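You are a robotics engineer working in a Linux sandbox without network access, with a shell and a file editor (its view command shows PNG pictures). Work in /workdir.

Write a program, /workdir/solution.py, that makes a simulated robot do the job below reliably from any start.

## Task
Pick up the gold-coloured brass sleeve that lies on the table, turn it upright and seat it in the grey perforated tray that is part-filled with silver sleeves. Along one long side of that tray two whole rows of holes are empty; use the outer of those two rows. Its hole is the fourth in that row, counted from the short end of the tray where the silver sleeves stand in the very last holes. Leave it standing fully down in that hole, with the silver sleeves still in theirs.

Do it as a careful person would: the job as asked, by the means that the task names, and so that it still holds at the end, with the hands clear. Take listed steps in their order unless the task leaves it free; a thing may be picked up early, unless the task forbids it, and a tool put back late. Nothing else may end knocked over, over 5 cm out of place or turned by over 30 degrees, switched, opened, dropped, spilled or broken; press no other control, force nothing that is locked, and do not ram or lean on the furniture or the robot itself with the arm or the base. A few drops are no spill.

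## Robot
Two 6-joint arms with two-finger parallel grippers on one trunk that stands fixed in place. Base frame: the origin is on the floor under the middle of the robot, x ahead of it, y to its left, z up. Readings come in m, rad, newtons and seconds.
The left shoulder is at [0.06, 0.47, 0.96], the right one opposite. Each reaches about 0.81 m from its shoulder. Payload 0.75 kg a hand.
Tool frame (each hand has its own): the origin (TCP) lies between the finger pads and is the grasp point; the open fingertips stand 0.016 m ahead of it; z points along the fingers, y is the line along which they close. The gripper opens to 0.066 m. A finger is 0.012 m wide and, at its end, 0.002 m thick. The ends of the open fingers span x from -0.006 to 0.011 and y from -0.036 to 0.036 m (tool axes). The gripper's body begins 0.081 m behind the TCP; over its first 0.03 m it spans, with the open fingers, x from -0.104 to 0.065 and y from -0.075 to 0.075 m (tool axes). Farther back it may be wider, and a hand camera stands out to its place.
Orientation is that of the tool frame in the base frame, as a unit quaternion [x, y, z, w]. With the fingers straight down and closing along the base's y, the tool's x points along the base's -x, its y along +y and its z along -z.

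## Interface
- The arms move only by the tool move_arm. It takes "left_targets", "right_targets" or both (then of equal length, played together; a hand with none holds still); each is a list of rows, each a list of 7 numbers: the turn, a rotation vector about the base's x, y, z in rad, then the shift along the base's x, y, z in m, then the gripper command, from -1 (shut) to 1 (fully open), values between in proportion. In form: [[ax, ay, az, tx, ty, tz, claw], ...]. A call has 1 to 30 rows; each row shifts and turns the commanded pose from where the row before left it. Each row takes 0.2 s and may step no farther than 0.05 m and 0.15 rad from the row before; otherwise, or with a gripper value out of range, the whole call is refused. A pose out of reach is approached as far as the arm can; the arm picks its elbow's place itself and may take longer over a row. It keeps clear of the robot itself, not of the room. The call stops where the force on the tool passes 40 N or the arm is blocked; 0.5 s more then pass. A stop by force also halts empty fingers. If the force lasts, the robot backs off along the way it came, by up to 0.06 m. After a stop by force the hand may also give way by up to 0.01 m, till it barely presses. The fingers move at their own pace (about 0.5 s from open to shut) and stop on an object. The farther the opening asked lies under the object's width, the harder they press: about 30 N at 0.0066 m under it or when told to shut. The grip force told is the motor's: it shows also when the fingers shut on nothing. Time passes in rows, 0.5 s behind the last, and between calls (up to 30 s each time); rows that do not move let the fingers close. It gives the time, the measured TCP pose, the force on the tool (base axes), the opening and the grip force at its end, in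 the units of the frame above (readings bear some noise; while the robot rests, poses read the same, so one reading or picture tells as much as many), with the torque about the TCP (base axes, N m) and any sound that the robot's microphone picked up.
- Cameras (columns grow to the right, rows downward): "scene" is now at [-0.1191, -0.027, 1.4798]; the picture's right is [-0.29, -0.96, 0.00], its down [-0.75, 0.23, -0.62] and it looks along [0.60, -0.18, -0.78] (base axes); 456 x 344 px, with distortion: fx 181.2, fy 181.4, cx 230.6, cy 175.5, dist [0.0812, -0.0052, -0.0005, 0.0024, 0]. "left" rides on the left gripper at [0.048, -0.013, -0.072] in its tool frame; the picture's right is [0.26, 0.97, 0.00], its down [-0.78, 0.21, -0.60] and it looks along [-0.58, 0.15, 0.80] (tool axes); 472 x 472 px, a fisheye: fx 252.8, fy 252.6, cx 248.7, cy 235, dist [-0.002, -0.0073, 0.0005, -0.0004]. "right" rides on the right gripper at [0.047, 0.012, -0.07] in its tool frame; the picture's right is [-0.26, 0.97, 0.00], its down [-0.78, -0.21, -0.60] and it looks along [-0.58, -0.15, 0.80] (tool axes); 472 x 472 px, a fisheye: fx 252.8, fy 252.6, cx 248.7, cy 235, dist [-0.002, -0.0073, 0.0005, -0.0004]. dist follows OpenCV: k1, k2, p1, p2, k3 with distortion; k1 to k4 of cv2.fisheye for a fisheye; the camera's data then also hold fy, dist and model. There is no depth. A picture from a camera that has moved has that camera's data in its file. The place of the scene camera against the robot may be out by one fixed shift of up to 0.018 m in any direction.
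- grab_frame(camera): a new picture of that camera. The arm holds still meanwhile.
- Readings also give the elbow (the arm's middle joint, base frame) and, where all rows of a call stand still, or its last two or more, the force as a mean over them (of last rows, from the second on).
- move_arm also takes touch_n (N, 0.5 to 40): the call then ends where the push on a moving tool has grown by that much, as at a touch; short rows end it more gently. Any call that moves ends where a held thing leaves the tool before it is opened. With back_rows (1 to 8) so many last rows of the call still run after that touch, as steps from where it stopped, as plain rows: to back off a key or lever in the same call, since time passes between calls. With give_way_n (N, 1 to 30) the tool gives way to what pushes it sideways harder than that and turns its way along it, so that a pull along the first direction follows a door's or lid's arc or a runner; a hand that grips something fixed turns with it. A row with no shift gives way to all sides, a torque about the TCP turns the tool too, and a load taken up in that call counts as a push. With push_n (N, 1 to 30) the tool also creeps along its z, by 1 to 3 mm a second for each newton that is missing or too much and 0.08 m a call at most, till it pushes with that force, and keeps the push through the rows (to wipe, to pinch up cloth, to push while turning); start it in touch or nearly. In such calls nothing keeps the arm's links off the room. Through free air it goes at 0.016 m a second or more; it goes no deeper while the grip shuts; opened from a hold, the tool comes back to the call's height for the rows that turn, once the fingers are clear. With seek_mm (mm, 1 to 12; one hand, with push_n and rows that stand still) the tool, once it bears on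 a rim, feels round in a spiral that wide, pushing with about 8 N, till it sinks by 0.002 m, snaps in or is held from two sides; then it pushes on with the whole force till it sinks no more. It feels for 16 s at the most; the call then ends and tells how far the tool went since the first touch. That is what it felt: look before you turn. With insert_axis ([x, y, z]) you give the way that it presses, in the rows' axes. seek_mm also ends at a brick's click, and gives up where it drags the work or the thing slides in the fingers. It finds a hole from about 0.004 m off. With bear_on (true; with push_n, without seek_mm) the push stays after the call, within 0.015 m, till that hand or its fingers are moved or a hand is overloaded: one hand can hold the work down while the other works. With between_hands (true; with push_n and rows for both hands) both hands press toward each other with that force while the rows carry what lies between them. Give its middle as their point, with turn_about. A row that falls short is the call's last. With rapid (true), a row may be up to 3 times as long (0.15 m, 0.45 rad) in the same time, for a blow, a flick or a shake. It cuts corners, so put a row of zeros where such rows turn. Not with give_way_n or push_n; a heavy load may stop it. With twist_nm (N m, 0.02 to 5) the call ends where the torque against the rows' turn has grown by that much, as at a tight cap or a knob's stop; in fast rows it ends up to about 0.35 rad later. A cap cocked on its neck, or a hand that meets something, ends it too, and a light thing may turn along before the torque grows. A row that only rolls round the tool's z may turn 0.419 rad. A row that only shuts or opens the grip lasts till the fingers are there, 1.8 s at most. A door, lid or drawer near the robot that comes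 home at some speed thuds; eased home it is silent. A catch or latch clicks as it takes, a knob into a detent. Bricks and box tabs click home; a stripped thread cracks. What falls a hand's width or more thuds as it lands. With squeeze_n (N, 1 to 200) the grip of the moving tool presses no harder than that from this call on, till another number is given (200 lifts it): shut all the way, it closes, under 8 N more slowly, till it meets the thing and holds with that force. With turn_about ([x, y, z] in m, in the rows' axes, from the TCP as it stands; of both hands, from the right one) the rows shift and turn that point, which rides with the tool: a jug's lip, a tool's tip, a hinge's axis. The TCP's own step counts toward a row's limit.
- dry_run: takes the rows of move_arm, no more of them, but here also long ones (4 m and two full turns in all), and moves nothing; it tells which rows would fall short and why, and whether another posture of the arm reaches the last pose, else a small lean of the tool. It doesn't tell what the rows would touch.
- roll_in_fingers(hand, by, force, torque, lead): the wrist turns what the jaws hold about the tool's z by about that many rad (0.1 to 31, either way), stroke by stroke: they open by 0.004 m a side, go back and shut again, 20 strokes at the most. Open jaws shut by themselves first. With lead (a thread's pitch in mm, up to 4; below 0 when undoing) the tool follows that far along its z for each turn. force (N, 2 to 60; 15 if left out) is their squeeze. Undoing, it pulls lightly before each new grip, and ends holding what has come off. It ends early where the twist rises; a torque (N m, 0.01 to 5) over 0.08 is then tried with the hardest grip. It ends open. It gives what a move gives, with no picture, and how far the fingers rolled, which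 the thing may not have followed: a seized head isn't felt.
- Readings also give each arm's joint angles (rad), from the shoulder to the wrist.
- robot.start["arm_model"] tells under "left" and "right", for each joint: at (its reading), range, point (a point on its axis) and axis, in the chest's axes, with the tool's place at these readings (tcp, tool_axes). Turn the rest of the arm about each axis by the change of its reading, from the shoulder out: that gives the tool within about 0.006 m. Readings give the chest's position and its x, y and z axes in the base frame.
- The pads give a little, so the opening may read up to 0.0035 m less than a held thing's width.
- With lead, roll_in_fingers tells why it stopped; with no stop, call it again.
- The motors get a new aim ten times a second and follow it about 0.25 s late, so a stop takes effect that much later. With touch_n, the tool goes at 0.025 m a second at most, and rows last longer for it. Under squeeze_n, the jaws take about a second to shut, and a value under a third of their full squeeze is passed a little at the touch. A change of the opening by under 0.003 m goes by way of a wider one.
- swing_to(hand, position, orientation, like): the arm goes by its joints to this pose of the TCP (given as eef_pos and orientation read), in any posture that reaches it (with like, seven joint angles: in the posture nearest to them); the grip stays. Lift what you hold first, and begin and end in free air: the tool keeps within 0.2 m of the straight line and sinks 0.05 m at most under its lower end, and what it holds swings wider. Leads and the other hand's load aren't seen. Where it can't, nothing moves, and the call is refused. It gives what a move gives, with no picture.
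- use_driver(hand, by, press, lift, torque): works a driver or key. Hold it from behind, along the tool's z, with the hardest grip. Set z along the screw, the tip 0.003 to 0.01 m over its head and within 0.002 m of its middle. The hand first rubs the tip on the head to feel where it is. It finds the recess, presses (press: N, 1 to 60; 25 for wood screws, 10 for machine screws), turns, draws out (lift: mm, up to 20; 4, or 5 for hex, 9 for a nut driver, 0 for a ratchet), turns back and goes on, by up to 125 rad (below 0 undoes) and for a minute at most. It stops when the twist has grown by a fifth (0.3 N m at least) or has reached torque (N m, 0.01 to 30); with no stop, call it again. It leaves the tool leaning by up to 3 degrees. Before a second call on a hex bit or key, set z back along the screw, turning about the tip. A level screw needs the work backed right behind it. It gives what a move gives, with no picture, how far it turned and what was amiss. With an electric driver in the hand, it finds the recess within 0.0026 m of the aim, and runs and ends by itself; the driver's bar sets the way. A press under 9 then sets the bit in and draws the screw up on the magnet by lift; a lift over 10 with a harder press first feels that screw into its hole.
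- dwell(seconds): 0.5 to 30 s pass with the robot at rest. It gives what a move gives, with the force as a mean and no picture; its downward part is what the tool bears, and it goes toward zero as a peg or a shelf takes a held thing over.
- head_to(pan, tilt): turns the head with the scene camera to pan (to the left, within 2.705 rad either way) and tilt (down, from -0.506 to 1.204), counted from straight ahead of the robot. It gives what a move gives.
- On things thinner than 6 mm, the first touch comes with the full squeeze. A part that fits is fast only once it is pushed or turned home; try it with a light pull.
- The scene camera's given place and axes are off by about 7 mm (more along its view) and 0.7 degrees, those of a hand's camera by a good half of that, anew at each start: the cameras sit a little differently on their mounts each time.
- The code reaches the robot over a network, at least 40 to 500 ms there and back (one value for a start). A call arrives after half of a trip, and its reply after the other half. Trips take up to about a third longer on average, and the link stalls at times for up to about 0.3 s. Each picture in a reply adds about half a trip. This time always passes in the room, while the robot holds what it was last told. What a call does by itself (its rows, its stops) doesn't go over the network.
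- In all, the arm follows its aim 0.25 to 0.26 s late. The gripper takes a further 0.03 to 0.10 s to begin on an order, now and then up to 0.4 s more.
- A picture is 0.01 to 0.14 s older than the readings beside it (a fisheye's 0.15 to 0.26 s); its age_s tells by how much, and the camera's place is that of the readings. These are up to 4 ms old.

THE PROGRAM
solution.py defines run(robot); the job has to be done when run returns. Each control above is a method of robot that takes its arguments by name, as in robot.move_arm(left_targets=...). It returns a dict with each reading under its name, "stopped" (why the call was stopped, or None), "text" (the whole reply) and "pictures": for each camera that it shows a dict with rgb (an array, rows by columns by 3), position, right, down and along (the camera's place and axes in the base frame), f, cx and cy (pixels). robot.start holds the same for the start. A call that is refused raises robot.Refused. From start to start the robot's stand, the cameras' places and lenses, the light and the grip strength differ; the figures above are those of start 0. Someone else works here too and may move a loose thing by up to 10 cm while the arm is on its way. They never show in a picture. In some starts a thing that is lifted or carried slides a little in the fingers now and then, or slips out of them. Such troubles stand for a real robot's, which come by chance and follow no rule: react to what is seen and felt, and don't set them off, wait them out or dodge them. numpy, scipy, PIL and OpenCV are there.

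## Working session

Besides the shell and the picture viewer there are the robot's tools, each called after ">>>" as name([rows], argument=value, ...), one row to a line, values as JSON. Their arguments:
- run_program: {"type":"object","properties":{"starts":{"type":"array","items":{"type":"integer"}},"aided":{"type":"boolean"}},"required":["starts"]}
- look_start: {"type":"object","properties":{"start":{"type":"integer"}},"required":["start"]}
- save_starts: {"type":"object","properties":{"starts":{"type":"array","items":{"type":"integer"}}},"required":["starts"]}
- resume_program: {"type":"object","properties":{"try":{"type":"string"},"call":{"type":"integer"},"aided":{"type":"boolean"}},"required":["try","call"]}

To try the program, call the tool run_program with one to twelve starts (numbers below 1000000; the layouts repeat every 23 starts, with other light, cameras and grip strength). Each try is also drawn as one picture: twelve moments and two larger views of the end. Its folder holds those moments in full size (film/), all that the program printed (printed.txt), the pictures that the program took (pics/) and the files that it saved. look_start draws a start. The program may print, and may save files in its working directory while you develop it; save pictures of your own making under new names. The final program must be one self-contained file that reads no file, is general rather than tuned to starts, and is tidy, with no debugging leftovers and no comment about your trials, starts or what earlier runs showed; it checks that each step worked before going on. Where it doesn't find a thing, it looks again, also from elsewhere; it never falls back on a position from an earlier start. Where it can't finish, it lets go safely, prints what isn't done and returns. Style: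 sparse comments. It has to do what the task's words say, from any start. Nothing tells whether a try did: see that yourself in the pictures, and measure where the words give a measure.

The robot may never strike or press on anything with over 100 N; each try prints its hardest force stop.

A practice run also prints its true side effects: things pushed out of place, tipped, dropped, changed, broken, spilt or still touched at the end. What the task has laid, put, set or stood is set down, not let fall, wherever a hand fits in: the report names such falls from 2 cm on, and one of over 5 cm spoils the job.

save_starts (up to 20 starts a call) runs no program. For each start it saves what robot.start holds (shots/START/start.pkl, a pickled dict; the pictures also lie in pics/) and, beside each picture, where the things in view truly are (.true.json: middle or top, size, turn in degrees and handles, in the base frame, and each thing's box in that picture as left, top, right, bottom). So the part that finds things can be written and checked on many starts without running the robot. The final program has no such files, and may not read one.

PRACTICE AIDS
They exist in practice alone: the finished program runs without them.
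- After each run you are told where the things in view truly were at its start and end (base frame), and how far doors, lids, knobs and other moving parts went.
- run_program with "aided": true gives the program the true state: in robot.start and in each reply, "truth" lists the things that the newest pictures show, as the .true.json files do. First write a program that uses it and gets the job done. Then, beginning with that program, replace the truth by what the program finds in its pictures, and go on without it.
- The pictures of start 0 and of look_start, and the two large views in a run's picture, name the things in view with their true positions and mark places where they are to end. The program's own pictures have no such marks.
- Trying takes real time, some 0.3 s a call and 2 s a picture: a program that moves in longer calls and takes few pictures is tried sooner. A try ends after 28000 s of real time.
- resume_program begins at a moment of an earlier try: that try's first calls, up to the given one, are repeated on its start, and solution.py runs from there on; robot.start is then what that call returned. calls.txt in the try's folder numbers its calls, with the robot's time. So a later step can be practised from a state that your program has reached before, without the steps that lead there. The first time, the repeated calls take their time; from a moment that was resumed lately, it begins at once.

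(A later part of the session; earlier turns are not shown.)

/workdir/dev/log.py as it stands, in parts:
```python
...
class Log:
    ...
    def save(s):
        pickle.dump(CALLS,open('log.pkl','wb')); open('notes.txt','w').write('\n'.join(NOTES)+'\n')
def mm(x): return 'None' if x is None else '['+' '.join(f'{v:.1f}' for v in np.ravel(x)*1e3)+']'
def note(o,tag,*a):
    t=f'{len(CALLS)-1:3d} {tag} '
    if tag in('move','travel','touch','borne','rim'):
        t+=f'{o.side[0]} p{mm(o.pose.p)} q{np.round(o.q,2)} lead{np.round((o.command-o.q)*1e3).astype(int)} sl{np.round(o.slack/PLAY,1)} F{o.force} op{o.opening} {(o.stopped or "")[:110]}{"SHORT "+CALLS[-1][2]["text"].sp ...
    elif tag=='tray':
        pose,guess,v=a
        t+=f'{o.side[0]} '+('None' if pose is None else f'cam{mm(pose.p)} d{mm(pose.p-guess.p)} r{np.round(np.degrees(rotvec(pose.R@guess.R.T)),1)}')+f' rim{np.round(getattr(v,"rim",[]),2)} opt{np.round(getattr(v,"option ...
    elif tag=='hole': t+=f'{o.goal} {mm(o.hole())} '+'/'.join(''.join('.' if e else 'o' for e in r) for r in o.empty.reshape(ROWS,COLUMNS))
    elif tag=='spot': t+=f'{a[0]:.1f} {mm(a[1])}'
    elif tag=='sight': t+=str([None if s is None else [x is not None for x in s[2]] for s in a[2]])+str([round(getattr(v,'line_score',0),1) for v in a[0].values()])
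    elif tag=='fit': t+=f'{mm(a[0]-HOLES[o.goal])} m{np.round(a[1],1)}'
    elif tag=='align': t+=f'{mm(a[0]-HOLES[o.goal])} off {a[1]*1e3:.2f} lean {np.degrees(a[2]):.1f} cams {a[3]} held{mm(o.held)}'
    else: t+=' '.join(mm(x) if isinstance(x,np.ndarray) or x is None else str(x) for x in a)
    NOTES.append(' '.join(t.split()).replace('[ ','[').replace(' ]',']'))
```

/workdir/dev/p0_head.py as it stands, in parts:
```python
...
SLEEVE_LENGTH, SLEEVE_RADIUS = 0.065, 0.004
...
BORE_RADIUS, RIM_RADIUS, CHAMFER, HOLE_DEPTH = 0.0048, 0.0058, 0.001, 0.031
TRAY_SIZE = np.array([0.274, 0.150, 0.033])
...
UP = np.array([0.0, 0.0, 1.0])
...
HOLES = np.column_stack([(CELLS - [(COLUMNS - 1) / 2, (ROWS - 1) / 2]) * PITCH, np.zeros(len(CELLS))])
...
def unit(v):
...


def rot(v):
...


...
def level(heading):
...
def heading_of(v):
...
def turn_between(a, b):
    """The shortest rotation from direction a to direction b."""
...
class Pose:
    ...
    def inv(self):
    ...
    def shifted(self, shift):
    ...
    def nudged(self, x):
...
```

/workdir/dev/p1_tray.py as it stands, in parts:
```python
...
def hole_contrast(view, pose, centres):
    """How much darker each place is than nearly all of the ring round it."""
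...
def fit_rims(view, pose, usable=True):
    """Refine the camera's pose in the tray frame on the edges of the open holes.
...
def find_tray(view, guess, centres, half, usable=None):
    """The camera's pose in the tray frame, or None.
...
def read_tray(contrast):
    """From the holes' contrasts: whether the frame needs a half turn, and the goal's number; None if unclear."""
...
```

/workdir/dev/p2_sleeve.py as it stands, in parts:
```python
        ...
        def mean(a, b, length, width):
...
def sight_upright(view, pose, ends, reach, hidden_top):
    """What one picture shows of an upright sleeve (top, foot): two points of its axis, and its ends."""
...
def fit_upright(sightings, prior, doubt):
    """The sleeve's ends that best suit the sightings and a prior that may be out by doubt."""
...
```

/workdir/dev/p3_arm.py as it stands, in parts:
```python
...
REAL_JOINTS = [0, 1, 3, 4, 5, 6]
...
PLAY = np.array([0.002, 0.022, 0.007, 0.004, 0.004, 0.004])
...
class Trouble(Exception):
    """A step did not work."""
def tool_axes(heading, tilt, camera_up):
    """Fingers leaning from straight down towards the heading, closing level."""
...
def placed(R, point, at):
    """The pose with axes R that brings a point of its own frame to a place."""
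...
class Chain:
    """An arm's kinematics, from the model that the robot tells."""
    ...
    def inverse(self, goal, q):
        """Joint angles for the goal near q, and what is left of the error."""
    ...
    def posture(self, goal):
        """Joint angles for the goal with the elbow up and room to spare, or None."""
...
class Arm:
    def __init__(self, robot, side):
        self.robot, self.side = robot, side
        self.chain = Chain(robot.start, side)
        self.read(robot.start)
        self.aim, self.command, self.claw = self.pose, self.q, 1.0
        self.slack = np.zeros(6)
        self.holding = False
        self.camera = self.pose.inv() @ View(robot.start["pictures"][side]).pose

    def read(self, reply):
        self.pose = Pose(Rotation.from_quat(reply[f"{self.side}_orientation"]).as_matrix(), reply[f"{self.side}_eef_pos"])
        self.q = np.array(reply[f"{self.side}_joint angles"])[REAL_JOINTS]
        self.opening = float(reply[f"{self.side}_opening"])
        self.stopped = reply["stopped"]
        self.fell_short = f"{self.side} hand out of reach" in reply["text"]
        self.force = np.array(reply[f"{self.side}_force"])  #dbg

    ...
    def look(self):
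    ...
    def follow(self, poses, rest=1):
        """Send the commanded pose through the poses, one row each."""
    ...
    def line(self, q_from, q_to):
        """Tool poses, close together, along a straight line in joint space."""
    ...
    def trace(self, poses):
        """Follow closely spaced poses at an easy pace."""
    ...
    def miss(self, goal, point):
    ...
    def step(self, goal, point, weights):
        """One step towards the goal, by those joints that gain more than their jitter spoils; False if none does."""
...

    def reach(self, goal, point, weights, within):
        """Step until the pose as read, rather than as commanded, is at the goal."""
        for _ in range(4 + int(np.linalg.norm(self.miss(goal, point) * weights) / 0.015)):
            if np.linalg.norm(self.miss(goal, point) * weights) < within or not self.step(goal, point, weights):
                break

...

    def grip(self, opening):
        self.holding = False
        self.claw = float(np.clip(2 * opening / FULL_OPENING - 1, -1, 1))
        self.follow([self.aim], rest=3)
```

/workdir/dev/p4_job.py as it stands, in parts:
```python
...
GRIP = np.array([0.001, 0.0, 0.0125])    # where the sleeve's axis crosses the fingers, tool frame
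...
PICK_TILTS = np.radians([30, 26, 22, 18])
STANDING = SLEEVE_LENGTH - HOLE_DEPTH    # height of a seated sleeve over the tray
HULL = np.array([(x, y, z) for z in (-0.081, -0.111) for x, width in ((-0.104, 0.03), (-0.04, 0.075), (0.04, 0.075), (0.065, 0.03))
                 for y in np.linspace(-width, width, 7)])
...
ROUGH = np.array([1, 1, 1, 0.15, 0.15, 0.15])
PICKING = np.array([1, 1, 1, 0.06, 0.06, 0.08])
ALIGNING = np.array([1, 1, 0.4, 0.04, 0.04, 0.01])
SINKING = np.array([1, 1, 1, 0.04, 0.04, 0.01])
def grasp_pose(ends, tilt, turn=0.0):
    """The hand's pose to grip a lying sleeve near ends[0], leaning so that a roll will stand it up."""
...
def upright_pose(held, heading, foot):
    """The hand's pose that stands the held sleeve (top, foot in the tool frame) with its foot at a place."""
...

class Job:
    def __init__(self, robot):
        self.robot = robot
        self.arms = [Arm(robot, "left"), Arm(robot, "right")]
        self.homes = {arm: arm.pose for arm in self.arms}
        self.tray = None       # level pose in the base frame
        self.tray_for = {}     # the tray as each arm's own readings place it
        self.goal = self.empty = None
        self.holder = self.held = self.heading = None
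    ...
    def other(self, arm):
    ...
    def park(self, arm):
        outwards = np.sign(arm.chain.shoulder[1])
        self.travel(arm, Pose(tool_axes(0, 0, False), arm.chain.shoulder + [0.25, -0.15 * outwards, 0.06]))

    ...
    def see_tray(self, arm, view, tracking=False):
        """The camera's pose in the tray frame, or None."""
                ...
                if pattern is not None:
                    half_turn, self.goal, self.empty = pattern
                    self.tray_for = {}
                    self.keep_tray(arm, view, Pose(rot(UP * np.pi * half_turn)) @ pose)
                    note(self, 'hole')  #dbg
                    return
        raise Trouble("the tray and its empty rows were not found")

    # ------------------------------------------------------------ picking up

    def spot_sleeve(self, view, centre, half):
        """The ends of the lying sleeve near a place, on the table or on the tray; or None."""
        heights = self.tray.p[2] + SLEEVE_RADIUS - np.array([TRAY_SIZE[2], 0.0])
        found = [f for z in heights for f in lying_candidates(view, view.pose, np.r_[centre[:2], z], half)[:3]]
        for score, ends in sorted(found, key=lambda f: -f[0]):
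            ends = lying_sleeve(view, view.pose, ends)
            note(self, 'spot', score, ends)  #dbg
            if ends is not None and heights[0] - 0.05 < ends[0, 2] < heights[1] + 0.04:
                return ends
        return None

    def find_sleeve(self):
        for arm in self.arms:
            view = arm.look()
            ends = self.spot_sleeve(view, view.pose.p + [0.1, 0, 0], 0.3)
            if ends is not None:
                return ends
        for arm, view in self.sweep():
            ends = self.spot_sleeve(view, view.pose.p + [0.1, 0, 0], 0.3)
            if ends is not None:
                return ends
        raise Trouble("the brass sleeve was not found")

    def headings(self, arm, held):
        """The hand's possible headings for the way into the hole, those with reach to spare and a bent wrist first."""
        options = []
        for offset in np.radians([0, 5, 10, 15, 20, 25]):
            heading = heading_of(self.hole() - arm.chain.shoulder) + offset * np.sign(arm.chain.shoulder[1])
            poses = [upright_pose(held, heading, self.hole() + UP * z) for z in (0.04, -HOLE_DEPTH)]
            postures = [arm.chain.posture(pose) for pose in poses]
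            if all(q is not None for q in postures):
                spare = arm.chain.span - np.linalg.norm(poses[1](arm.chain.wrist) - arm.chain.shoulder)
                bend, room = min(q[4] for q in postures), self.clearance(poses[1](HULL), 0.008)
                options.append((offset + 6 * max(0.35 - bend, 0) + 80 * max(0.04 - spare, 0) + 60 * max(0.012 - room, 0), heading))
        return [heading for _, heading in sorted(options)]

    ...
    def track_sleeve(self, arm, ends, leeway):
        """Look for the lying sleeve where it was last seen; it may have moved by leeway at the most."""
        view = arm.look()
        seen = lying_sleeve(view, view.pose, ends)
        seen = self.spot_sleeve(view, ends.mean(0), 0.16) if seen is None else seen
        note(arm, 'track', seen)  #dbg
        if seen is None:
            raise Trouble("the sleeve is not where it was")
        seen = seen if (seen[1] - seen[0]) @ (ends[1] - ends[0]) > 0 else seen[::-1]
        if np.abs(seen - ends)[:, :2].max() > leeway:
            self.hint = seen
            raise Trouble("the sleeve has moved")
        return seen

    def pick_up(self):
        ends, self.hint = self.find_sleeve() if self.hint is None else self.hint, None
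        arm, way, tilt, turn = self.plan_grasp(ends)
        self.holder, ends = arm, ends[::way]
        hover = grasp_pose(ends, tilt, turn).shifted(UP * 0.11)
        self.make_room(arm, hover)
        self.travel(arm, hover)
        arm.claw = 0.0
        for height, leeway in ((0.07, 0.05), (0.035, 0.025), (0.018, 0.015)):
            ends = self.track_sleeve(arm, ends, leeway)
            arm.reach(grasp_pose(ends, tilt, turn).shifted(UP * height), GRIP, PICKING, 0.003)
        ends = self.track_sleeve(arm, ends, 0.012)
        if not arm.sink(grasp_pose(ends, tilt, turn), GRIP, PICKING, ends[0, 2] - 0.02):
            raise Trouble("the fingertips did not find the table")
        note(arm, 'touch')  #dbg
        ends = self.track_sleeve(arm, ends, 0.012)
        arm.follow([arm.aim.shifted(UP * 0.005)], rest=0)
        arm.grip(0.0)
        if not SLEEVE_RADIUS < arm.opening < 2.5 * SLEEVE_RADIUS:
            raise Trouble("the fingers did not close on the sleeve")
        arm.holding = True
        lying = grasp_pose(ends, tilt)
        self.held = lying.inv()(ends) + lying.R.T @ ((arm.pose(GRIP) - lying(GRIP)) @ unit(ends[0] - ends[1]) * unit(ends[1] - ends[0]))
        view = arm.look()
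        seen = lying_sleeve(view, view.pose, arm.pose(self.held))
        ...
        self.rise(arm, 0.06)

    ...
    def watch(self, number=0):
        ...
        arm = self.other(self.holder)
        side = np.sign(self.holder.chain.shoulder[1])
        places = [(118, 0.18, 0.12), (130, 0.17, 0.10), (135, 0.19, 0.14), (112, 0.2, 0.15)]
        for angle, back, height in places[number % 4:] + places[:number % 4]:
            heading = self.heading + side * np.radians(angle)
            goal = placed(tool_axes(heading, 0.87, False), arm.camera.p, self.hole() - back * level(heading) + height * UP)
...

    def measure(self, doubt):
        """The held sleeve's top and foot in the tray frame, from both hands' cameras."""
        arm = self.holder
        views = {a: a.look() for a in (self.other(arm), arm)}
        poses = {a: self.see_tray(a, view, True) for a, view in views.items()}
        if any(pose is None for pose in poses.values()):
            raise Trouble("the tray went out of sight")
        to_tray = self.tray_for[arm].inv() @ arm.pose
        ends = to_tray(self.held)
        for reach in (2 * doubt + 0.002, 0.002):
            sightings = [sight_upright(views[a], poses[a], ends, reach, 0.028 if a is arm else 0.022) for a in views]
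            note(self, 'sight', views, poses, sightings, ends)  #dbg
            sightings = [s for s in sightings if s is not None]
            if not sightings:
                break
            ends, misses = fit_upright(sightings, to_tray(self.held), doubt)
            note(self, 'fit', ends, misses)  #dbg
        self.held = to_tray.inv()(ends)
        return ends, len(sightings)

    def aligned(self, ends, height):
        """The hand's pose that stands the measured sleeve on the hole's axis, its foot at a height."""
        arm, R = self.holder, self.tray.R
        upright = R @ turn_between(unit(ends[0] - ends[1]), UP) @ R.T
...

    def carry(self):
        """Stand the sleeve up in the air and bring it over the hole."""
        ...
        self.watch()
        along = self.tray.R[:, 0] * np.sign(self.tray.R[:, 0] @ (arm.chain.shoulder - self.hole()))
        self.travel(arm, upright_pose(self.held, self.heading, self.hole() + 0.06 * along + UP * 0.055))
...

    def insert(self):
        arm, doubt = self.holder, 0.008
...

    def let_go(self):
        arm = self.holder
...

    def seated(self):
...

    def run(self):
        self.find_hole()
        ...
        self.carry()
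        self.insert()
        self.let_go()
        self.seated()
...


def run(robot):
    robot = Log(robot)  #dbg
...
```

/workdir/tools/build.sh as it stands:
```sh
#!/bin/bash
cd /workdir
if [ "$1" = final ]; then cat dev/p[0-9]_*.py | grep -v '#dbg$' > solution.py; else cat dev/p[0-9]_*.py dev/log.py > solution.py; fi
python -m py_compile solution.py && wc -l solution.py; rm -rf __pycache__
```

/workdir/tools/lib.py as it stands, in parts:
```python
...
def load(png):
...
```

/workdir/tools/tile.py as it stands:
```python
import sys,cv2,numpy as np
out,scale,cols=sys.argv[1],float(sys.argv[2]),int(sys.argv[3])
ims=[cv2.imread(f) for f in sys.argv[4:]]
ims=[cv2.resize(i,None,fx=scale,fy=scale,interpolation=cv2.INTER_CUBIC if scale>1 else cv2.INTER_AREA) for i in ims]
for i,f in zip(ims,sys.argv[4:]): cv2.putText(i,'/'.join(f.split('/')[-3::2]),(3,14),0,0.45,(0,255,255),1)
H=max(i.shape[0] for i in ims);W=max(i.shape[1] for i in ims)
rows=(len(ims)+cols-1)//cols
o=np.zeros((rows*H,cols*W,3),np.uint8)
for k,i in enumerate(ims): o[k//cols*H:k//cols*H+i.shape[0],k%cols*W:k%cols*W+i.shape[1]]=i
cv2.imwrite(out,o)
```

```bash
cd /workdir; cat > /tmp/a.py <<'E'
exec(open('/workdir/tools/lib.py').read())
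s='left'
def P(r): return Pose(Rotation.from_quat(r[s+'_orientation']).as_matrix(),r[s+'_eef_pos'])
for run,a,b in (('runs/009_start1',47,67),('runs/006_start0',4,400)):
  log=pickle.load(open(run+'/log.pkl','rb')); C=Chain(log[0][2],s)
  for dr,dt in ((9,9),(4,4),(3,4),(3,3),(4,3),(2,4),(2,3)):
    aim=P(log[0][2]); L=[]
    for n,(name,k,r) in enumerate(log):
        if name=='move_arm' and s+'_targets' in k:
            for row in k[s+'_targets']: aim=aim.nudged(np.r_[np.round(row[3:6],dt),np.round(row[:3],dr)])
            q=np.array(r[s+'_joint angles'])[REAL_JOINTS]; qc=C.inverse(aim,q)[0]
            if a<=n<=b: L.append(qc-q)
    L=np.array(L)*1e3; print(run,dr,dt,L.mean(0).round(),np.diff(L,axis=0).std(0).round(1), np.diff(L[:,3]+L[:,5]).std().round(1))
log=pickle.load(open('runs/009_start1/log.pkl','rb'))
print(log[67][1]); print(log[67][2]['text'][:420])
E
python /tmp/a.py
```

```text
runs/009_start1 9 9 [  5.  10. -18.  46.   8. -39.] [ 1.1  1.1  0.5  9.9  1.7 10.4] 3.0
runs/009_start1 4 4 [  5.  10. -20.  49.   7. -41.] [ 1.1  1.1  0.6 10.   1.7 10.5] 3.0
runs/009_start1 3 4 [  5.  10. -20.  52.   6. -41.] [ 1.1  1.   0.6 10.2  1.8 10.7] 3.1
runs/009_start1 3 3 [ 4.  3.  5. 21. 14. -7.] [ 1.4  1.2  1.3 10.5  1.9 11.1] 3.1
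runs/009_start1 4 3 [ 4.  3.  5. 18. 16. -7.] [ 1.4  1.2  1.3 10.3  2.  10.9] 3.0
runs/009_start1 2 4 [ 11.  23. -10. -29.  63. -26.] [ 1.9  1.6  1.5 11.1  4.  14.2] 4.0
runs/009_start1 2 3 [ 10.  16.  15. -55.  73.   3.] [ 2.2  1.5  2.  11.6  4.3 14.6] 4.0
runs/006_start0 9 9 [  6. -12.  -7. -61.  -4.  60.] [0.6 4.1 2.7 6.9 3.5 6.8] 3.5
runs/006_start0 4 4 [  6. -11.  -8. -60.  -3.  58.] [0.6 4.  2.7 6.9 3.5 6.8] 3.5
runs/006_start0 3 4 [  6. -11.  -8. -58.  -3.  57.] [0.6 4.1 2.8 6.9 3.7 6.8] 3.5
runs/006_start0 3 3 [  6.  -7. -16. -59.   1.  57.] [0.7 4.7 4.5 7.  4.  6.9] 3.5
runs/006_start0 4 3 [  6.  -7. -16. -60.   1.  59.] [0.7 4.6 4.4 7.  3.9 6.9] 3.5
runs/006_start0 2 4 [  6. -11.  -9. -63.  -2.  60.] [ 1.2  4.5  5.  11.4  6.7 10.1] 4.5
runs/006_start0 2 3 [  7.  -7. -17. -63.   2.  60.] [ 1.   4.8  4.9 10.9  6.2  9.7] 4.5
{'left_targets': [[0.0033768055452325536, 0.0009204817550165071, -4.765109026291373e-09, -9.114911933250092e-05, 0.00033438232402138723, -0.0022765259664877524, -1.0], [0.0, 0.0, 0.0, 0.0, 0.0, 0.0, -1.0]]}
clock: 82.8
left_eef_pos: [0.3037, -0.1359, 0.8624]
left_orientation: [0.328, 0.759, -0.263, 0.496]
left_force: [0.8, 0.6, 5.2]
left_torque: [0.13, 0.23, -0.14]
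left_opening: 0.006
left_grasp_force: 25.0
left_joint angles: [1.302, 0.773, 0.0, 1.513, -2.225, 0.482, 2.52]
left_elbow: [0.127, 0.2261, 1.1362]
right_eef_pos: [0.2985, -0.2413, 0.922]
right_orientation: [-0.496, 0.76, 0.239, 0.345]
right_force: [2.9, 1.3, -
```

```bash
cd /workdir; python - <<'E'
s=open('dev/p3_arm.py').read()
a=s.index('    def reach(self'); b=s.index('    def grip(self')
s=s[:a]+'''    def reach(self, goal, point, weights, within, tries=4):
        """Step until the pose as read, rather than as commanded, is at the goal."""
        for _ in range(tries + int(np.linalg.norm(self.miss(goal, point) * weights) / 0.015)):
            if np.linalg.norm(self.miss(goal, point) * weights) < within or not self.step(goal, point, weights):
                break

    def sink(self, goal, point, weights):
        """Lower the point in short steps on the plumb line through its goal; True if something bears it on the way."""
        floor, lag, free = goal(point)[2], 0.0, self.force[2]
        for _ in range(30):
            height = self.pose(point)[2]
            if height < floor + 0.001:
                return False
            drop = np.clip(height - floor, 0.002, 0.003)
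            taut = self.slack[1] > 0.9 * PLAY[1]
            self.step(goal.shifted(UP * (height - drop - floor)), point, weights)
            sunk = height - self.pose(point)[2]
            if self.stopped:
                break
            if sunk > 0.5 * drop or not taut:
                lag, free = 0.0, self.force[2]
            elif self.fell_short:
                return False
            else:
                lag += drop - sunk
                if lag > 0.0075 or self.force[2] > free + 5:
                    break
        return True

'''+s[b:]
s=s.replace('''_force"])  #dbg''','''_force"])''')
open('dev/p3_arm.py','w').write(s)

s=open('dev/p4_job.py').read()
s=s.replace('arm.sink(grasp_pose(ends, tilt, turn), GRIP, PICKING, ends[0, 2] - 0.02)','arm.sink(grasp_pose(ends, tilt, turn).shifted(-0.02 * UP), GRIP, PICKING)')
a=s.index('    def measure(self'); b=s.index('    def aligned(self')
s=s[:a]+'''    def measure(self, doubt):
        """The held sleeve's top and foot in the tray frame, from both hands' cameras."""
        arm, watcher = self.holder, self.other(self.holder)
        views = {a: a.look() for a in (watcher, arm)}
        poses = {a: self.see_tray(a, view, True) for a, view in views.items()}
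        if poses[watcher] is None:
            raise Trouble("the tray went out of sight")
        if poses[arm] is None:
            poses[arm] = self.tray_for[arm].inv() @ views[arm].pose
        to_tray = self.tray_for[arm].inv() @ arm.pose
        ends = to_tray(self.held)
        for reach in (2 * doubt + 0.002, 0.002):
            sightings = [sight_upright(views[a], poses[a], ends, reach, 0.028 if a is arm else 0.022) for a in views]
            note(self, 'sight', views, poses, sightings, ends)  #dbg
            sightings = [s for s in sightings if s is not None]
            if not sightings:
                break
            ends, misses = fit_upright(sightings, to_tray(self.held), doubt)
        note(self, 'fit', ends, misses if sightings else [])  #dbg
        self.held = to_tray.inv()(ends)
        return ends, len(sightings)

'''+s[b:]
a=s.index('    def insert(self'); b=s.index('    def let_go(self')
s=s[:a]+'''    def enter(self):
        """Line the sleeve up over the hole by sight and start it in; its measured ends."""
        arm, doubt = self.holder, 0.008
        for _ in range(20):
            ends, cameras = self.measure(doubt)
            doubt, foot, height = 0.003, self.held[1], ends[1, 2]
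            off = np.linalg.norm((ends[1] - HOLES[self.goal])[:2])
            lean = np.linalg.norm(unit(ends[0] - ends[1])[:2])
            note(self, 'align', ends, off, lean, cameras)  #dbg
            if height < -0.003 and off < 0.003:
                return ends
            if height < 0.008 and off < 0.003 and lean < 0.05:
                above, inside = self.aligned(ends, min(height, 0.003)), self.aligned(ends, -0.007)
                arm.reach(above, foot, ALIGNING, 0.0007, tries=6)
                if arm.sink(inside, foot, SINKING) and (arm.pose(foot) - inside(foot))[2] > 0.004:
                    note(arm, 'rim')  #dbg
                    arm.reach(above.shifted(UP * 0.008), foot, SINKING, 0.003)
            else:
                safe = 0.005 + off + 0.05 * lean
                arm.reach(self.aligned(ends, max(min(safe, max(height, 0.005)), height - 0.02)), foot, ALIGNING, 0.001)
        raise Trouble("the sleeve did not go into the hole")

    def lower(self, ends):
        """Take the started sleeve down until the bottom of the hole bears it."""
        arm = self.holder
        for depth in (0.016, HOLE_DEPTH + 0.008, HOLE_DEPTH + 0.008, HOLE_DEPTH + 0.008):
            before = arm.pose(self.held[1])[2]
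            borne = arm.sink(self.aligned(ends, -depth), self.held[1], SINKING)
            reached = before - arm.pose(self.held[1])[2] - ends[1, 2]
            note(self, 'lower', borne, np.array(reached))  #dbg
            if reached > HOLE_DEPTH - 0.003:
                return
            if borne:
                arm.follow([arm.aim.shifted(UP * 0.005)])
            ends, _ = self.measure(0.003)
        if reached < HOLE_DEPTH / 2:
            raise Trouble("the sleeve jammed in the hole")

'''+s[b:]
s=s.replace("        self.insert()\n","        self.lower(self.enter())\n")
open('dev/p4_job.py','w').write(s)
s=open('dev/log.py').read()
s=s.replace("round(getattr(v,'line_score',0),1)","round(float(getattr(v,'line_score',0)))")
open('dev/log.py','w').write(s)
E
tools/build.sh
```

```text
1128 solution.py
```

>>> run_program(starts=[0,1,2])

```text
start 0: the program ran to its end; ended at 104 s after 91 calls; force stops 0; side effects: none; picture: runs/010_start0/film.png
truly, at the start (base frame, m): brass sleeve middle [0.438, 0.099, 0.784], turned -90.0 degrees; front row tray hole top [0.415, -0.194, 0.782], turned -90.0 degrees; metal sleeve middle [0.481, -0.084, 0.814], turned 94.0 degrees; metal sleeve middle [0.503, -0.061, 0.814], turned -82.0 degrees; metal sleeve middle [0.459, -0.106, 0.814], turned -67.0 degrees; metal sleeve middle [0.503, -0.084, 0.814], turned -59.0 degrees; metal sleeve middle [0.481, -0.106, 0.814], turned 117.0 degrees; metal sleeve middle [0.459, -0.128, 0.814], turned -44.0 degrees; metal sleeve middle [0.481, -0.128, 0.814], turned 140.0 degrees; metal sleeve middle [0.459, -0.15, 0.814], turned -21.0 degrees; part-filled sleeve tray middle [0.47, -0.15, 0.796], turned -90.0 degrees; metal sleeve middle [0.459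, -0.172, 0.814], turned 2.0 degrees; metal sleeve middle [0.503, -0.15, 0.814], turned 10.0 degrees; metal sleeve middle [0.622, 0.054, 0.818], turned 30.0 degrees; metal sleeve middle [0.622, 0.09, 0.818], turned -10.0 degrees; metal sleeve middle [0.481, -0.172, 0.814], turned 163.0 degrees
truly, at the end (base frame, m): brass sleeve middle [0.415, -0.195, 0.814], turned 22.0 degrees; front row tray hole top [0.415, -0.194, 0.782], turned -90.0 degrees; metal sleeve middle [0.459, -0.261, 0.814], turned 71.0 degrees; metal sleeve middle [0.481, -0.261, 0.814], turned -105.0 degrees; metal sleeve middle [0.459, -0.217, 0.814], turned 48.0 degrees; metal sleeve middle [0.481, -0.239, 0.814], turned -128.0 degrees; metal sleeve middle [0.459, -0.194, 0.814], turned 25.0 degrees; metal sleeve middle [0.481, -0.217, 0.814], turned -151.0 degrees; metal sleeve middle [0.503, -0.261, 0.814], turned 125.0 degrees; metal sleeve middle [0.503, -0.239, 0.814], turned 102.0 degrees; metal sleeve middle [0.459, -0.172, 0.814], turned 2.0 degrees; metal sleeve middle [0.481, -0.194, 0.814], turned -174.0 degrees; metal sleeve middle [0.503, -0.217, 0.814], turned 79.0 degrees; metal sleeve middle [0.481, -0.172, 0.814], turned 163.0 degrees; metal sleeve middle [0.459, -0.15, 0.814], turned -21.0 degrees; metal sleeve middle [0.503, -0.194, 0.814], turned 56.0 degrees

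start 1: the program ran to its end; ended at 120 s after 93 calls; force stops 0; side effects: none; picture: runs/010_start1/film.png
truly, at the start (base frame, m): brass sleeve middle [0.338, 0.149, 0.784], turned -90.0 degrees; front row tray hole top [0.315, -0.144, 0.782], turned -90.0 degrees; metal sleeve middle [0.359, -0.122, 0.814], turned 2.0 degrees; metal sleeve middle [0.359, -0.144, 0.814], turned 25.0 degrees; metal sleeve middle [0.359, -0.1, 0.814], turned -21.0 degrees; metal sleeve middle [0.359, -0.167, 0.814], turned 48.0 degrees; metal sleeve middle [0.381, -0.122, 0.814], turned 163.0 degrees; metal sleeve middle [0.359, -0.078, 0.814], turned -44.0 degrees; metal sleeve middle [0.381, -0.144, 0.814], turned -174.0 degrees; metal sleeve middle [0.381, -0.167, 0.814], turned -151.0 degrees; metal sleeve middle [0.381, -0.078, 0.814], turned 140.0 degrees; metal sleeve middle [0.359, -0.056, 0.814], turned -67.0 degrees; metal sleeve middle [0.403, -0.122, 0.814], turned 33.0 degrees; metal sleeve middle [0.403, -0.144, 0.814], turned 56.0 degrees; metal sleeve middle [0.403, -0.1, 0.814], turned 10.0 degrees; metal sleeve middle [0.381, -0.189, 0.814], turned -128.0 degrees
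truly, at the end (base frame, m): brass sleeve middle [0.314, -0.145, 0.814], turned 18.0 degrees; front row tray hole top [0.315, -0.145, 0.782], turned -90.0 degrees; metal sleeve middle [0.359, -0.211, 0.814], turned 71.0 degrees; metal sleeve middle [0.381, -0.211, 0.814], turned -105.0 degrees; metal sleeve middle [0.403, -0.211, 0.814], turned 125.0 degrees; metal sleeve middle [0.381, -0.189, 0.814], turned -128.0 degrees; metal sleeve middle [0.359, -0.167, 0.814], turned 48.0 degrees; metal sleeve middle [0.403, -0.189, 0.814], turned 102.0 degrees; metal sleeve middle [0.381, -0.167, 0.814], turned -151.0 degrees; metal sleeve middle [0.403, -0.167, 0.814], turned 79.0 degrees; metal sleeve middle [0.359, -0.144, 0.814], turned 25.0 degrees; metal sleeve middle [0.381, -0.145, 0.814], turned -174.0 degrees; metal sleeve middle [0.403, -0.144, 0.814], turned 56.0 degrees; metal sleeve middle [0.359, -0.122, 0.814], turned 2.0 degrees; metal sleeve middle [0.381, -0.122, 0.814], turned 163.0 degrees; metal sleeve middle [0.403, -0.122, 0.814], turned 33.0 degrees

start 2: the program ran to its end; ended at 63 s after 36 calls; force stops 0; side effects: brass sleeve is still touched; picture: runs/010_start2/film.png
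truly, at the start (base frame, m): brass sleeve middle [0.388, 0.149, 0.784], turned -90.0 degrees; front row tray hole top [0.365, -0.144, 0.782], turned -90.0 degrees; metal sleeve middle [0.409, -0.166, 0.814], turned 48.0 degrees; metal sleeve middle [0.409, -0.144, 0.814], turned 25.0 degrees; metal sleeve middle [0.431, -0.166, 0.814], turned -151.0 degrees; metal sleeve middle [0.409, -0.122, 0.814], turned 2.0 degrees; metal sleeve middle [0.431, -0.144, 0.814], turned -174.0 degrees; metal sleeve middle [0.431, -0.189, 0.814], turned -128.0 degrees; metal sleeve middle [0.409, -0.211, 0.814], turned 71.0 degrees; metal sleeve middle [0.431, -0.122, 0.814], turned 163.0 degrees; metal sleeve middle [0.409, -0.1, 0.814], turned -21.0 degrees; metal sleeve middle [0.453, -0.166, 0.814], turned 79.0 degrees; metal sleeve middle [0.453, -0.144, 0.814], turned 56.0 degrees; metal sleeve middle [0.431, -0.211, 0.814], turned -105.0 degrees; metal sleeve middle [0.453, -0.189, 0.814], turned 102.0 degrees; metal sleeve middle [0.453, -0.122, 0.814], turned 33.0 degrees
truly, at the end (base frame, m): brass sleeve middle [0.412, -0.071, 0.899], turned 36.0 degrees; front row tray hole top [0.365, -0.144, 0.782], turned -90.0 degrees; metal sleeve middle [0.409, -0.056, 0.814], turned -67.0 degrees; metal sleeve middle [0.409, -0.078, 0.814], turned -44.0 degrees; metal sleeve middle [0.431, -0.056, 0.814], turned 117.0 degrees; metal sleeve middle [0.431, -0.078, 0.814], turned 140.0 degrees; metal sleeve middle [0.409, -0.1, 0.814], turned -21.0 degrees; metal sleeve middle [0.431, -0.034, 0.814], turned 94.0 degrees; metal sleeve middle [0.453, -0.056, 0.814], turned -36.0 degrees; metal sleeve middle [0.453, -0.078, 0.814], turned -13.0 degrees; metal sleeve middle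 [0.409, -0.211, 0.814], turned 71.0 degrees; metal sleeve middle [0.453, -0.034, 0.814], turned -59.0 degrees; metal sleeve middle [0.409, -0.122, 0.814], turned 2.0 degrees; metal sleeve middle [0.453, -0.1, 0.814], turned 10.0 degrees; metal sleeve middle [0.431, -0.122, 0.814], turned 163.0 degrees; metal sleeve middle [0.453, -0.011, 0.814], turned -82.0 degrees
Not done: the holding hand does not see the tray
```

```bash
cd /workdir; grep -v ' move ' runs/010_start2/notes.txt | cut -c1-220 | sed 's/ sl\[[^]]*\]//'; grep -E 'align|lower|rim |seated|touch|STOP|stopped|SHORT' runs/010_start[01]/notes.txt | cut -c16-190 | sed 's/notes.txt//'; python tools/tile.py viz/a.png 1 3 $(ls runs/010_start2/pics/*.png | tail -n 3)
```

```text
2 travel r p[388.9 -115.4 974.9] q[0.87 0.39 1.32 -0.13 1.35 1.] lead[1 13 -10 0 -2 4] F[-10.3 -13.8 -3.3] op0.0661
3 tray r cam[0.3 96.2 222.2] d[2.8 -4.7 2.6] r[-0.2 0.7 -0.3] rim[43. 0.23 0.35] opt[3.74 1. 1.74 0.38 1.08 -0.03]
3 hole 7 [368.2 -146.2 817.2] .........../.........../...oooooo.o/..ooo.ooooo/.oooooooooo/....oo....o
4 spot 38.7 [367.1 139.1 788.0 432.1 139.0 788.0]
5 grasp left 1 29.999999999999996 0.0
7 travel l p[375.3 141.6 899.9] q[0.99 0.3 1.8 -0.56 0.89 -1.82] lead[4 -36 38 -41 -59 38] F[10.1 -14. -3.9] op0.0659
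9 track [349.0 137.1 787.1 414.0 135.5 787.1]
12 track [345.6 136.6 787.7 410.6 134.2 787.7]
15 track [343.4 136.9 785.3 408.4 134.2 785.3]
17 track [342.2 137.5 784.9 407.2 134.2 784.9]
24 touch l p[351.3 135.0 797.1] q[1.04 0.48 1.96 -0.83 0.59 -1.47] lead[-7 27 20 -85 -50 89] F[-8.5 4.5 17.4] op0.0317
25 track [341.7 138.1 784.5 406.6 133.8 784.5]
28 held [-13.4 0.0 4.2 42.9 0.0 36.7] [-14.5 -2.4 6.5 42.7 -1.4 37.4]
31 heading -43.4177017593721
32 travel r p[354.1 -237.8 927.0] q[0.31 -0.02 2.34 1.26 0.76 -1.94] lead[8 -18 25 37 -42 -40] F[13. 4.7 -4.6] op0.0661
33 tray r cam[221.9 -97.8 119.1] d[-5.2 -17.2 -15.9] r[0.4 1.1 1.2] rim[18. -0.13 0.19] opt[2.95 1. 1.38 0. 1.12 0.06]
35 travel l p[385.8 -76.7 928.7] q[1.13 0.57 1.52 -1.48 0.32 1.67] lead[10 12 -19 27 16 -20] F[-5.5 12.9 4.5] op0.0063
36 tray l None rim[] opt[0.23 0.07 0.21 0.03 0.2 0.]
/:21 touch l p[420.6 114.7 793.6] q[0.95 0.62 1.7 -0.77 0.66 -1.53] lead[-7 30 20 -69 -59 71] sl[-1. 1. 0.6 -1. -1. 1.] F[-4.6 -1.3 16.1] op0.0339
/:40 align [5.0 4.9 101.6 6.0 9.7 36.8] off 11.45 lean 4.3 cams 2 held[-14.9 -1.9 10.3 41.0 -2.4 43.5]
/:46 align [1.2 2.0 85.7 1.6 3.1 20.7] off 3.49 lean 1.1 cams 2 held[-14.8 -1.7 9.5 40.6 -1.8 43.6]
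/:49 align [0.1 0.2 74.2 0.7 0.7 9.2] off 0.96 lean 0.7 cams 2 held[-14.0 -1.6 8.6 40.9 -2.1 43.4]
/:54 align [-0.3 -0.0 71.3 0.0 0.4 6.3] off 0.41 lean 0.5 cams 2 held[-14.0 -1.8 8.6 40.8 -2.1 43.6]
/:63 align [1.2 -1.0 57.5 0.2 -1.4 -7.5] off 1.41 lean 0.9 cams 2 held[-13.7 -1.8 9.4 41.5 -2.3 43.5]
/:68 lower False [15.7]
/:79 lower True [30.6]
/:87 seated [1.4 0.6 -0.8 0.6 -0.4 -0.8] 2
/:28 touch l p[313.1 143.7 796.7] q[1.08 0.43 2. -0.6 0.64 -1.53] lead[0 29 16 -62 -41 65] sl[-1. 1. 0.4 -1. -0.5 1.] F[-5.9 6.9 15.7] op0.0321
/:46 align [3.3 2.4 101.7 -1.2 5.2 36.9] off 5.36 lean 4.7 cams 2 held[-15.4 0.5 9.5 45.8 0.7 31.6]
/:52 align [0.2 0.4 81.1 -0.1 -0.4 16.1] off 0.41 lean 0.7 cams 2 held[-14.2 1.3 7.0 46.3 1.2 30.7]
/:55 align [1.0 0.3 72.3 0.3 0.0 7.3] off 0.33 lean 0.7 cams 2 held[-14.2 0.7 7.4 46.4 0.9 30.7]
/:68 align [-0.7 -0.3 54.4 -2.1 -0.7 -10.6] off 2.20 lean 1.3 cams 2 held[-12.8 0.3 7.4 48.2 1.1 29.9]
/:69 lower False [15.5]
/:81 lower True [32.5]
/:89 seated [1.2 -0.0 -1.5 -0.3 -1.2 -1.5] 1
```

View /workdir/viz/a.png

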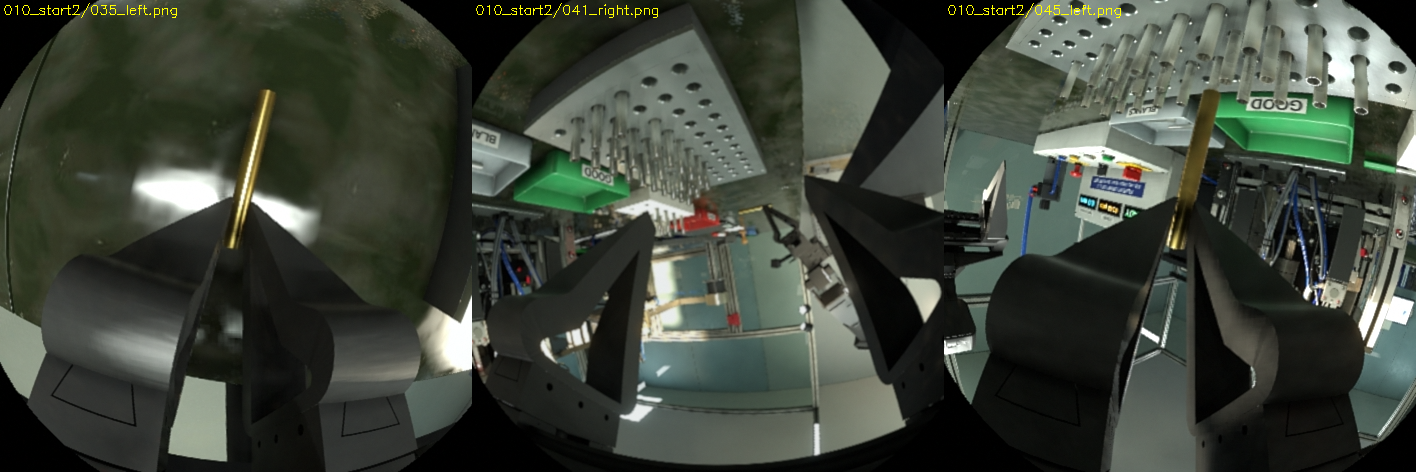

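```bash
cd /workdir; python - <<'E'
s=open('dev/p4_job.py').read()
a=s.index('class Job:'); b=s.index('    # ------------------------------------------------------------ picking up')
s=s[:a]+'''def lying_pose(held, heading, top):
    """The hand's pose that lays the held sleeve level along a heading, its gripped end at a place."""
    R = tool_axes(heading, PICK_TILTS[1], True)
    return placed(turn_between(R @ unit(held[1] - held[0]), level(heading)) @ R, held[0], top)


class Job:
    def __init__(self, robot):
        self.arms = [Arm(robot, "left"), Arm(robot, "right")]
        # Each arm's readings err in their own way, so each has its own idea of where the tray is:
        # levelled for planning moves, and as last sighted for foretelling the next picture.
        self.tray, self.sighted = {}, {}
        self.goal = self.empty = None
        self.holder = self.held = self.heading = self.picked = self.hint = None

    def other(self, arm):
        return self.arms[arm is self.arms[0]]

    def hole(self, arm):
        return self.tray[arm](HOLES[self.goal])

    # ------------------------------------------------------------ moving about

    def clearance(self, arm, points, margin):
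        """How far the lowest of the points is over the table, the tray or the silver sleeves."""
        local = self.tray[arm].inv()(points)
        floor = np.where((np.abs(local[:, :2]) < TRAY_SIZE[:2] / 2 + margin).all(1), 0.0, -TRAY_SIZE[2])
        silver = HOLES if self.empty is None else HOLES[~self.empty]
        near = cKDTree(silver[:, :2]).query(local[:, :2])[0] < margin + SLEEVE_RADIUS
        return (local[:, 2] - np.where(near, STANDING, floor)).min()

    def travel(self, arm, goal):
        """Swing the arm to a pose in free air, arching over what stands on the table."""
        q = arm.chain.posture(goal)
        if q is None:
            raise Trouble(f"the {arm.side} arm cannot reach the place")
        poses = arm.line(arm.command, q)
        if self.tray:
            points = np.vstack([HULL, GRIP] + ([self.held] if arm.holding else []))
            room = np.array([self.clearance(arm, pose(points), 0.025) for pose in poses])
            lift = ndimage.uniform_filter1d(ndimage.maximum_filter1d(np.maximum(0.05 - room, 0), 15), 15)
            poses = [pose.shifted(UP * up) for pose, up in zip(poses, lift)]
        arm.trace([arm.aim.shifted(s * (poses[0].p - arm.aim.p)) for s in np.linspace(0, 1, 20)] + poses)
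        note(arm, 'travel')  #dbg
        arm.reach(goal, GRIP, ROUGH, 0.012)

    def rise(self, arm, by):
        arm.reach(arm.pose.shifted(UP * by), GRIP, PICKING, 0.008)

    def park(self, arm):
        self.travel(arm, Pose(tool_axes(0, 0, False), arm.chain.shoulder + [0.25, -0.15 * arm.outwards, 0.06]))

    def make_room(self, arm, goal):
        """Park the other arm if it is near where this one is to go."""
        other = self.other(arm)
        mine, theirs = (pose(np.vstack([HULL, GRIP, arm.chain.wrist]))[:, 1] * arm.outwards for pose in (goal, other.pose))
        if theirs.max() > mine.min() - 0.02:
            self.park(other)

    def peer(self, arm, place, heading, back, height, tilt):
        """A picture of a place from back and above; None where the arm cannot get there."""
        goal = placed(tool_axes(heading, tilt, False), arm.camera.p, place - back * level(heading) + height * UP)
        if arm.chain.posture(goal) is None:
            return None
        self.make_room(arm, goal)
        self.travel(arm, goal)
        return arm.look()

    def sweep(self, first):
        """Pictures of the table from each hand: from where it is, then from other places."""
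        arms = first, self.other(first)
        for arm in arms:
            yield arm, arm.look()
        for (ahead, aside), arm in itertools.product(itertools.product((0.42, 0.55, 0.3), (0.1, 0.33)), arms):
            view = self.peer(arm, np.r_[ahead, aside * arm.outwards, arm.chain.shoulder[2]], 0.0, 0.12, 0.1, 0.0)
            if view is not None:
                yield arm, view

    # ------------------------------------------------------------ the tray

    def keep_tray(self, arm, view, pose, both=False):
        sighted = view.pose @ pose.inv()
        tray = placed(rot(UP * heading_of(sighted.R[:, 0])), pose.p, view.pose.p)
        if both or np.linalg.norm(tray.p - self.tray[arm].p) > 0.06:
            self.tray[self.other(arm)] = self.sighted[self.other(arm)] = tray
        self.tray[arm], self.sighted[arm] = tray, sighted

    def see_tray(self, arm, view, tracking=False):
        """The camera's pose in the tray frame, or None."""
        guess = self.sighted[arm].inv() @ view.pose
        pose = find_tray(view, guess, np.outer([0] if tracking else [0, -0.025, 0.025], UP), 0.24, self.empty)
        if pose is None and tracking:
            pose = fit_rims(view, guess, self.empty)
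        note(arm, 'tray', pose, guess, view)  #dbg
        if pose is not None:
            self.keep_tray(arm, view, pose)
        return pose

    def find_hole(self):
        """Find the tray, read which of its holes are empty and count out the goal."""
        for arm, view in self.sweep(self.arms[1]):
            centres = view.pose.p + [0.15, 0, 0] - np.outer([0.15, 0.2, 0.26, 0.34], UP)
            pose = find_tray(view, view.pose, centres, 0.35)
            if pose is None:
                continue
            self.keep_tray(arm, view, pose, both=True)
            arm = min(self.arms, key=lambda a: np.linalg.norm(a.chain.shoulder - self.tray[a].p))
            across = heading_of(self.tray[arm].R[:, 1] * np.sign(self.tray[arm].R[0, 1]))
            for back, height, tilt in ((0.1, 0.22, 0.15), (0.04, 0.24, -0.1), (0.13, 0.19, 0.3), (0.0, 0.22, -0.25)):
                view = self.peer(arm, self.tray[arm].p, across, back, height, tilt)
                pose = None if view is None else self.see_tray(arm, view)
                pattern = None if pose is None else read_tray(hole_contrast(view, pose, HOLES))
                if pattern is not None:
                    half_turn, self.goal, self.empty = pattern
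                    self.keep_tray(arm, view, Pose(rot(UP * np.pi * half_turn)) @ pose, both=True)
                    note(self, 'hole')  #dbg
                    return
        raise Trouble("the tray and its empty rows were not found")

'''+s[b:]
s=s.replace('''    def spot_sleeve(self, view, centre, half):''','''    def spot_sleeve(self, arm, view, centre, half):''').replace('heights = self.tray.p[2]','heights = self.tray[arm].p[2]')
a=s.index('    def find_sleeve'); b=s.index('    def headings')
s=s[:a]+'''    def find_sleeve(self):
        for arm, view in self.sweep(self.holder or self.arms[0]):
            ends = self.spot_sleeve(arm, view, view.pose.p + [0.1, 0, 0], 0.3)
            if ends is not None:
                return ends
        raise Trouble("the brass sleeve was not found")

'''+s[b:]
s=s.replace('self.spot_sleeve(view, ends.mean(0), 0.16)','self.spot_sleeve(arm, view, ends.mean(0), 0.16)')
s=s.replace('self.hole()','self.hole(arm)').replace('np.sign(arm.chain.shoulder[1])','arm.outwards').replace('self.clearance(poses[1](HULL), 0.008)','self.clearance(arm, poses[1](HULL), 0.008)')
s=s.replace('self.tray_for[arm]','self.sighted[arm]').replace('arm, R = self.holder, self.tray.R','arm, R = self.holder, self.tray[self.holder].R')
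s=s.replace("        side = np.sign(self.holder.chain.shoulder[1])\n","").replace("self.heading + side * np.radians(angle)","self.heading - arm.outwards * np.radians(angle)")
s=s.replace("        arm.holding = True\n","        arm.holding, self.picked = True, ends\n")
a=s.index('        along = self.tray.R[:, 0]'); b=s.index('    def enter(self')
s=s[:a]+'''        sides = self.tray[arm].R[:, :2].T
        along, front = sides * np.sign(sides @ (arm.chain.shoulder - self.hole(arm)))[:, None]
        for a, b in ((0.09, 0.035), (0.12, 0.07), (0.06, 0.0), (0.15, 0.02)):
            self.travel(arm, upright_pose(self.held, self.heading, self.hole(arm) + a * along + b * front + UP * 0.06))
            if self.see_tray(arm, arm.look()) is not None:
                break
        else:
            raise Trouble("the holding hand does not see the tray")
        arm.reach(upright_pose(self.held, self.heading, self.hole(arm) + UP * 0.035), self.held[1], ROUGH, 0.006)
        self.see_tray(arm, arm.look())

'''+s[b:]
a=s.index('    def run(self)'); b=s.index('def run(robot)')
s=s[:a]+'''    def put_down(self):
        """Lay the held sleeve back where it was picked up."""
        arm = self.holder
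        goal = lying_pose(self.held, heading_of(self.picked[1] - self.picked[0]), self.picked[0])
        self.travel(arm, goal.shifted(UP * 0.08))
        arm.reach(goal.shifted(UP * 0.025), GRIP, PICKING, 0.004)
        arm.sink(goal.shifted(-0.02 * UP), GRIP, PICKING)
        arm.grip(0.03)
        self.rise(arm, 0.1)

    def back_off(self):
        arm = self.holder
        if arm is not None and self.clearance(arm, arm.pose(np.vstack([HULL, GRIP])), 0.0) < 0.07:
            if not arm.holding:
                arm.grip(0.024)
            self.rise(arm, 0.07)

    def run(self):
        self.find_hole()
        for _ in range(6):
            try:
                if self.holder is None or not self.holder.holding:
                    self.pick_up()
                self.carry()
                self.lower(self.enter())
                self.let_go()
            except Trouble as trouble:
                print("Trying again:", trouble)
                note(self, 'TROUBLE', trouble)  #dbg
                self.back_off()
            if self.heading is not None and not self.holder.holding and self.seated():
                break
        else:
            raise Trouble("the sleeve is not in its hole")
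        self.rise(self.holder, 0.05)
        for arm in self.arms:
            self.park(arm)


'''+s[b:]
open('dev/p4_job.py','w').write(s)
s=open('dev/p3_arm.py').read()
s=s.replace("        self.chain = Chain(robot.start, side)\n","        self.chain = Chain(robot.start, side)\n        self.outwards = np.sign(self.chain.shoulder[1])\n")
open('dev/p3_arm.py','w').write(s)
s=open('dev/log.py').read()
s=s.replace("o.hole()","o.hole(o.arms[1])")
open('dev/log.py','w').write(s)
E
cat > tools/brief.py <<'E'
import sys,re,glob,os
# one paragraph a try
for d in sorted(sum([glob.glob('/workdir/runs/'+a+'*') for a in sys.argv[1:]],[]),key=lambda d:(d.split('/')[-1][:3],int(d.split('start')[-1]))):
    if not os.path.exists(d+'/notes.txt'): print(d,'no notes'); continue
    out=[];prev=None
    for l in open(d+'/notes.txt'):
        w=l.split()
        if len(w)<2: continue
        n,tag=w[0],w[1]
        if tag=='align': out.append(f"a{n}({w[7][:-1]},{w[9]},{w[11]}{'' if w[13]=='2' else ' cams'+w[13]})")
        elif tag=='grasp': out.append(f'{n}:grasp {w[2][0]}{w[3]} {float(w[4]):.0f}')
        elif tag=='tray' and w[3]=='None': out.append(f'{n}:no{w[2]}')
        elif tag=='touch': out.append(f"F{re.search(r'F.(.*?)]',l)[1].split()[2]}")
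        elif tag=='rim': out.append(n+':RIM')
        elif tag in('lower','seated','TROUBLE','standing','shift'): out.append(f'{n}:'+' '.join(w[1:]))
        elif tag=='move' and ('stopped' in l or 'SHORT' in l): out.append(f"{n}:{w[2]} "+re.search(r'op[\d.]+ (.*)',l)[1][:70])
    print(d.split('/')[-1],' '.join(out))
E
tools/build.sh; grep -n "self.tray\.\|tray_for" dev/p4_job.py
```

```text
1155 solution.py
```

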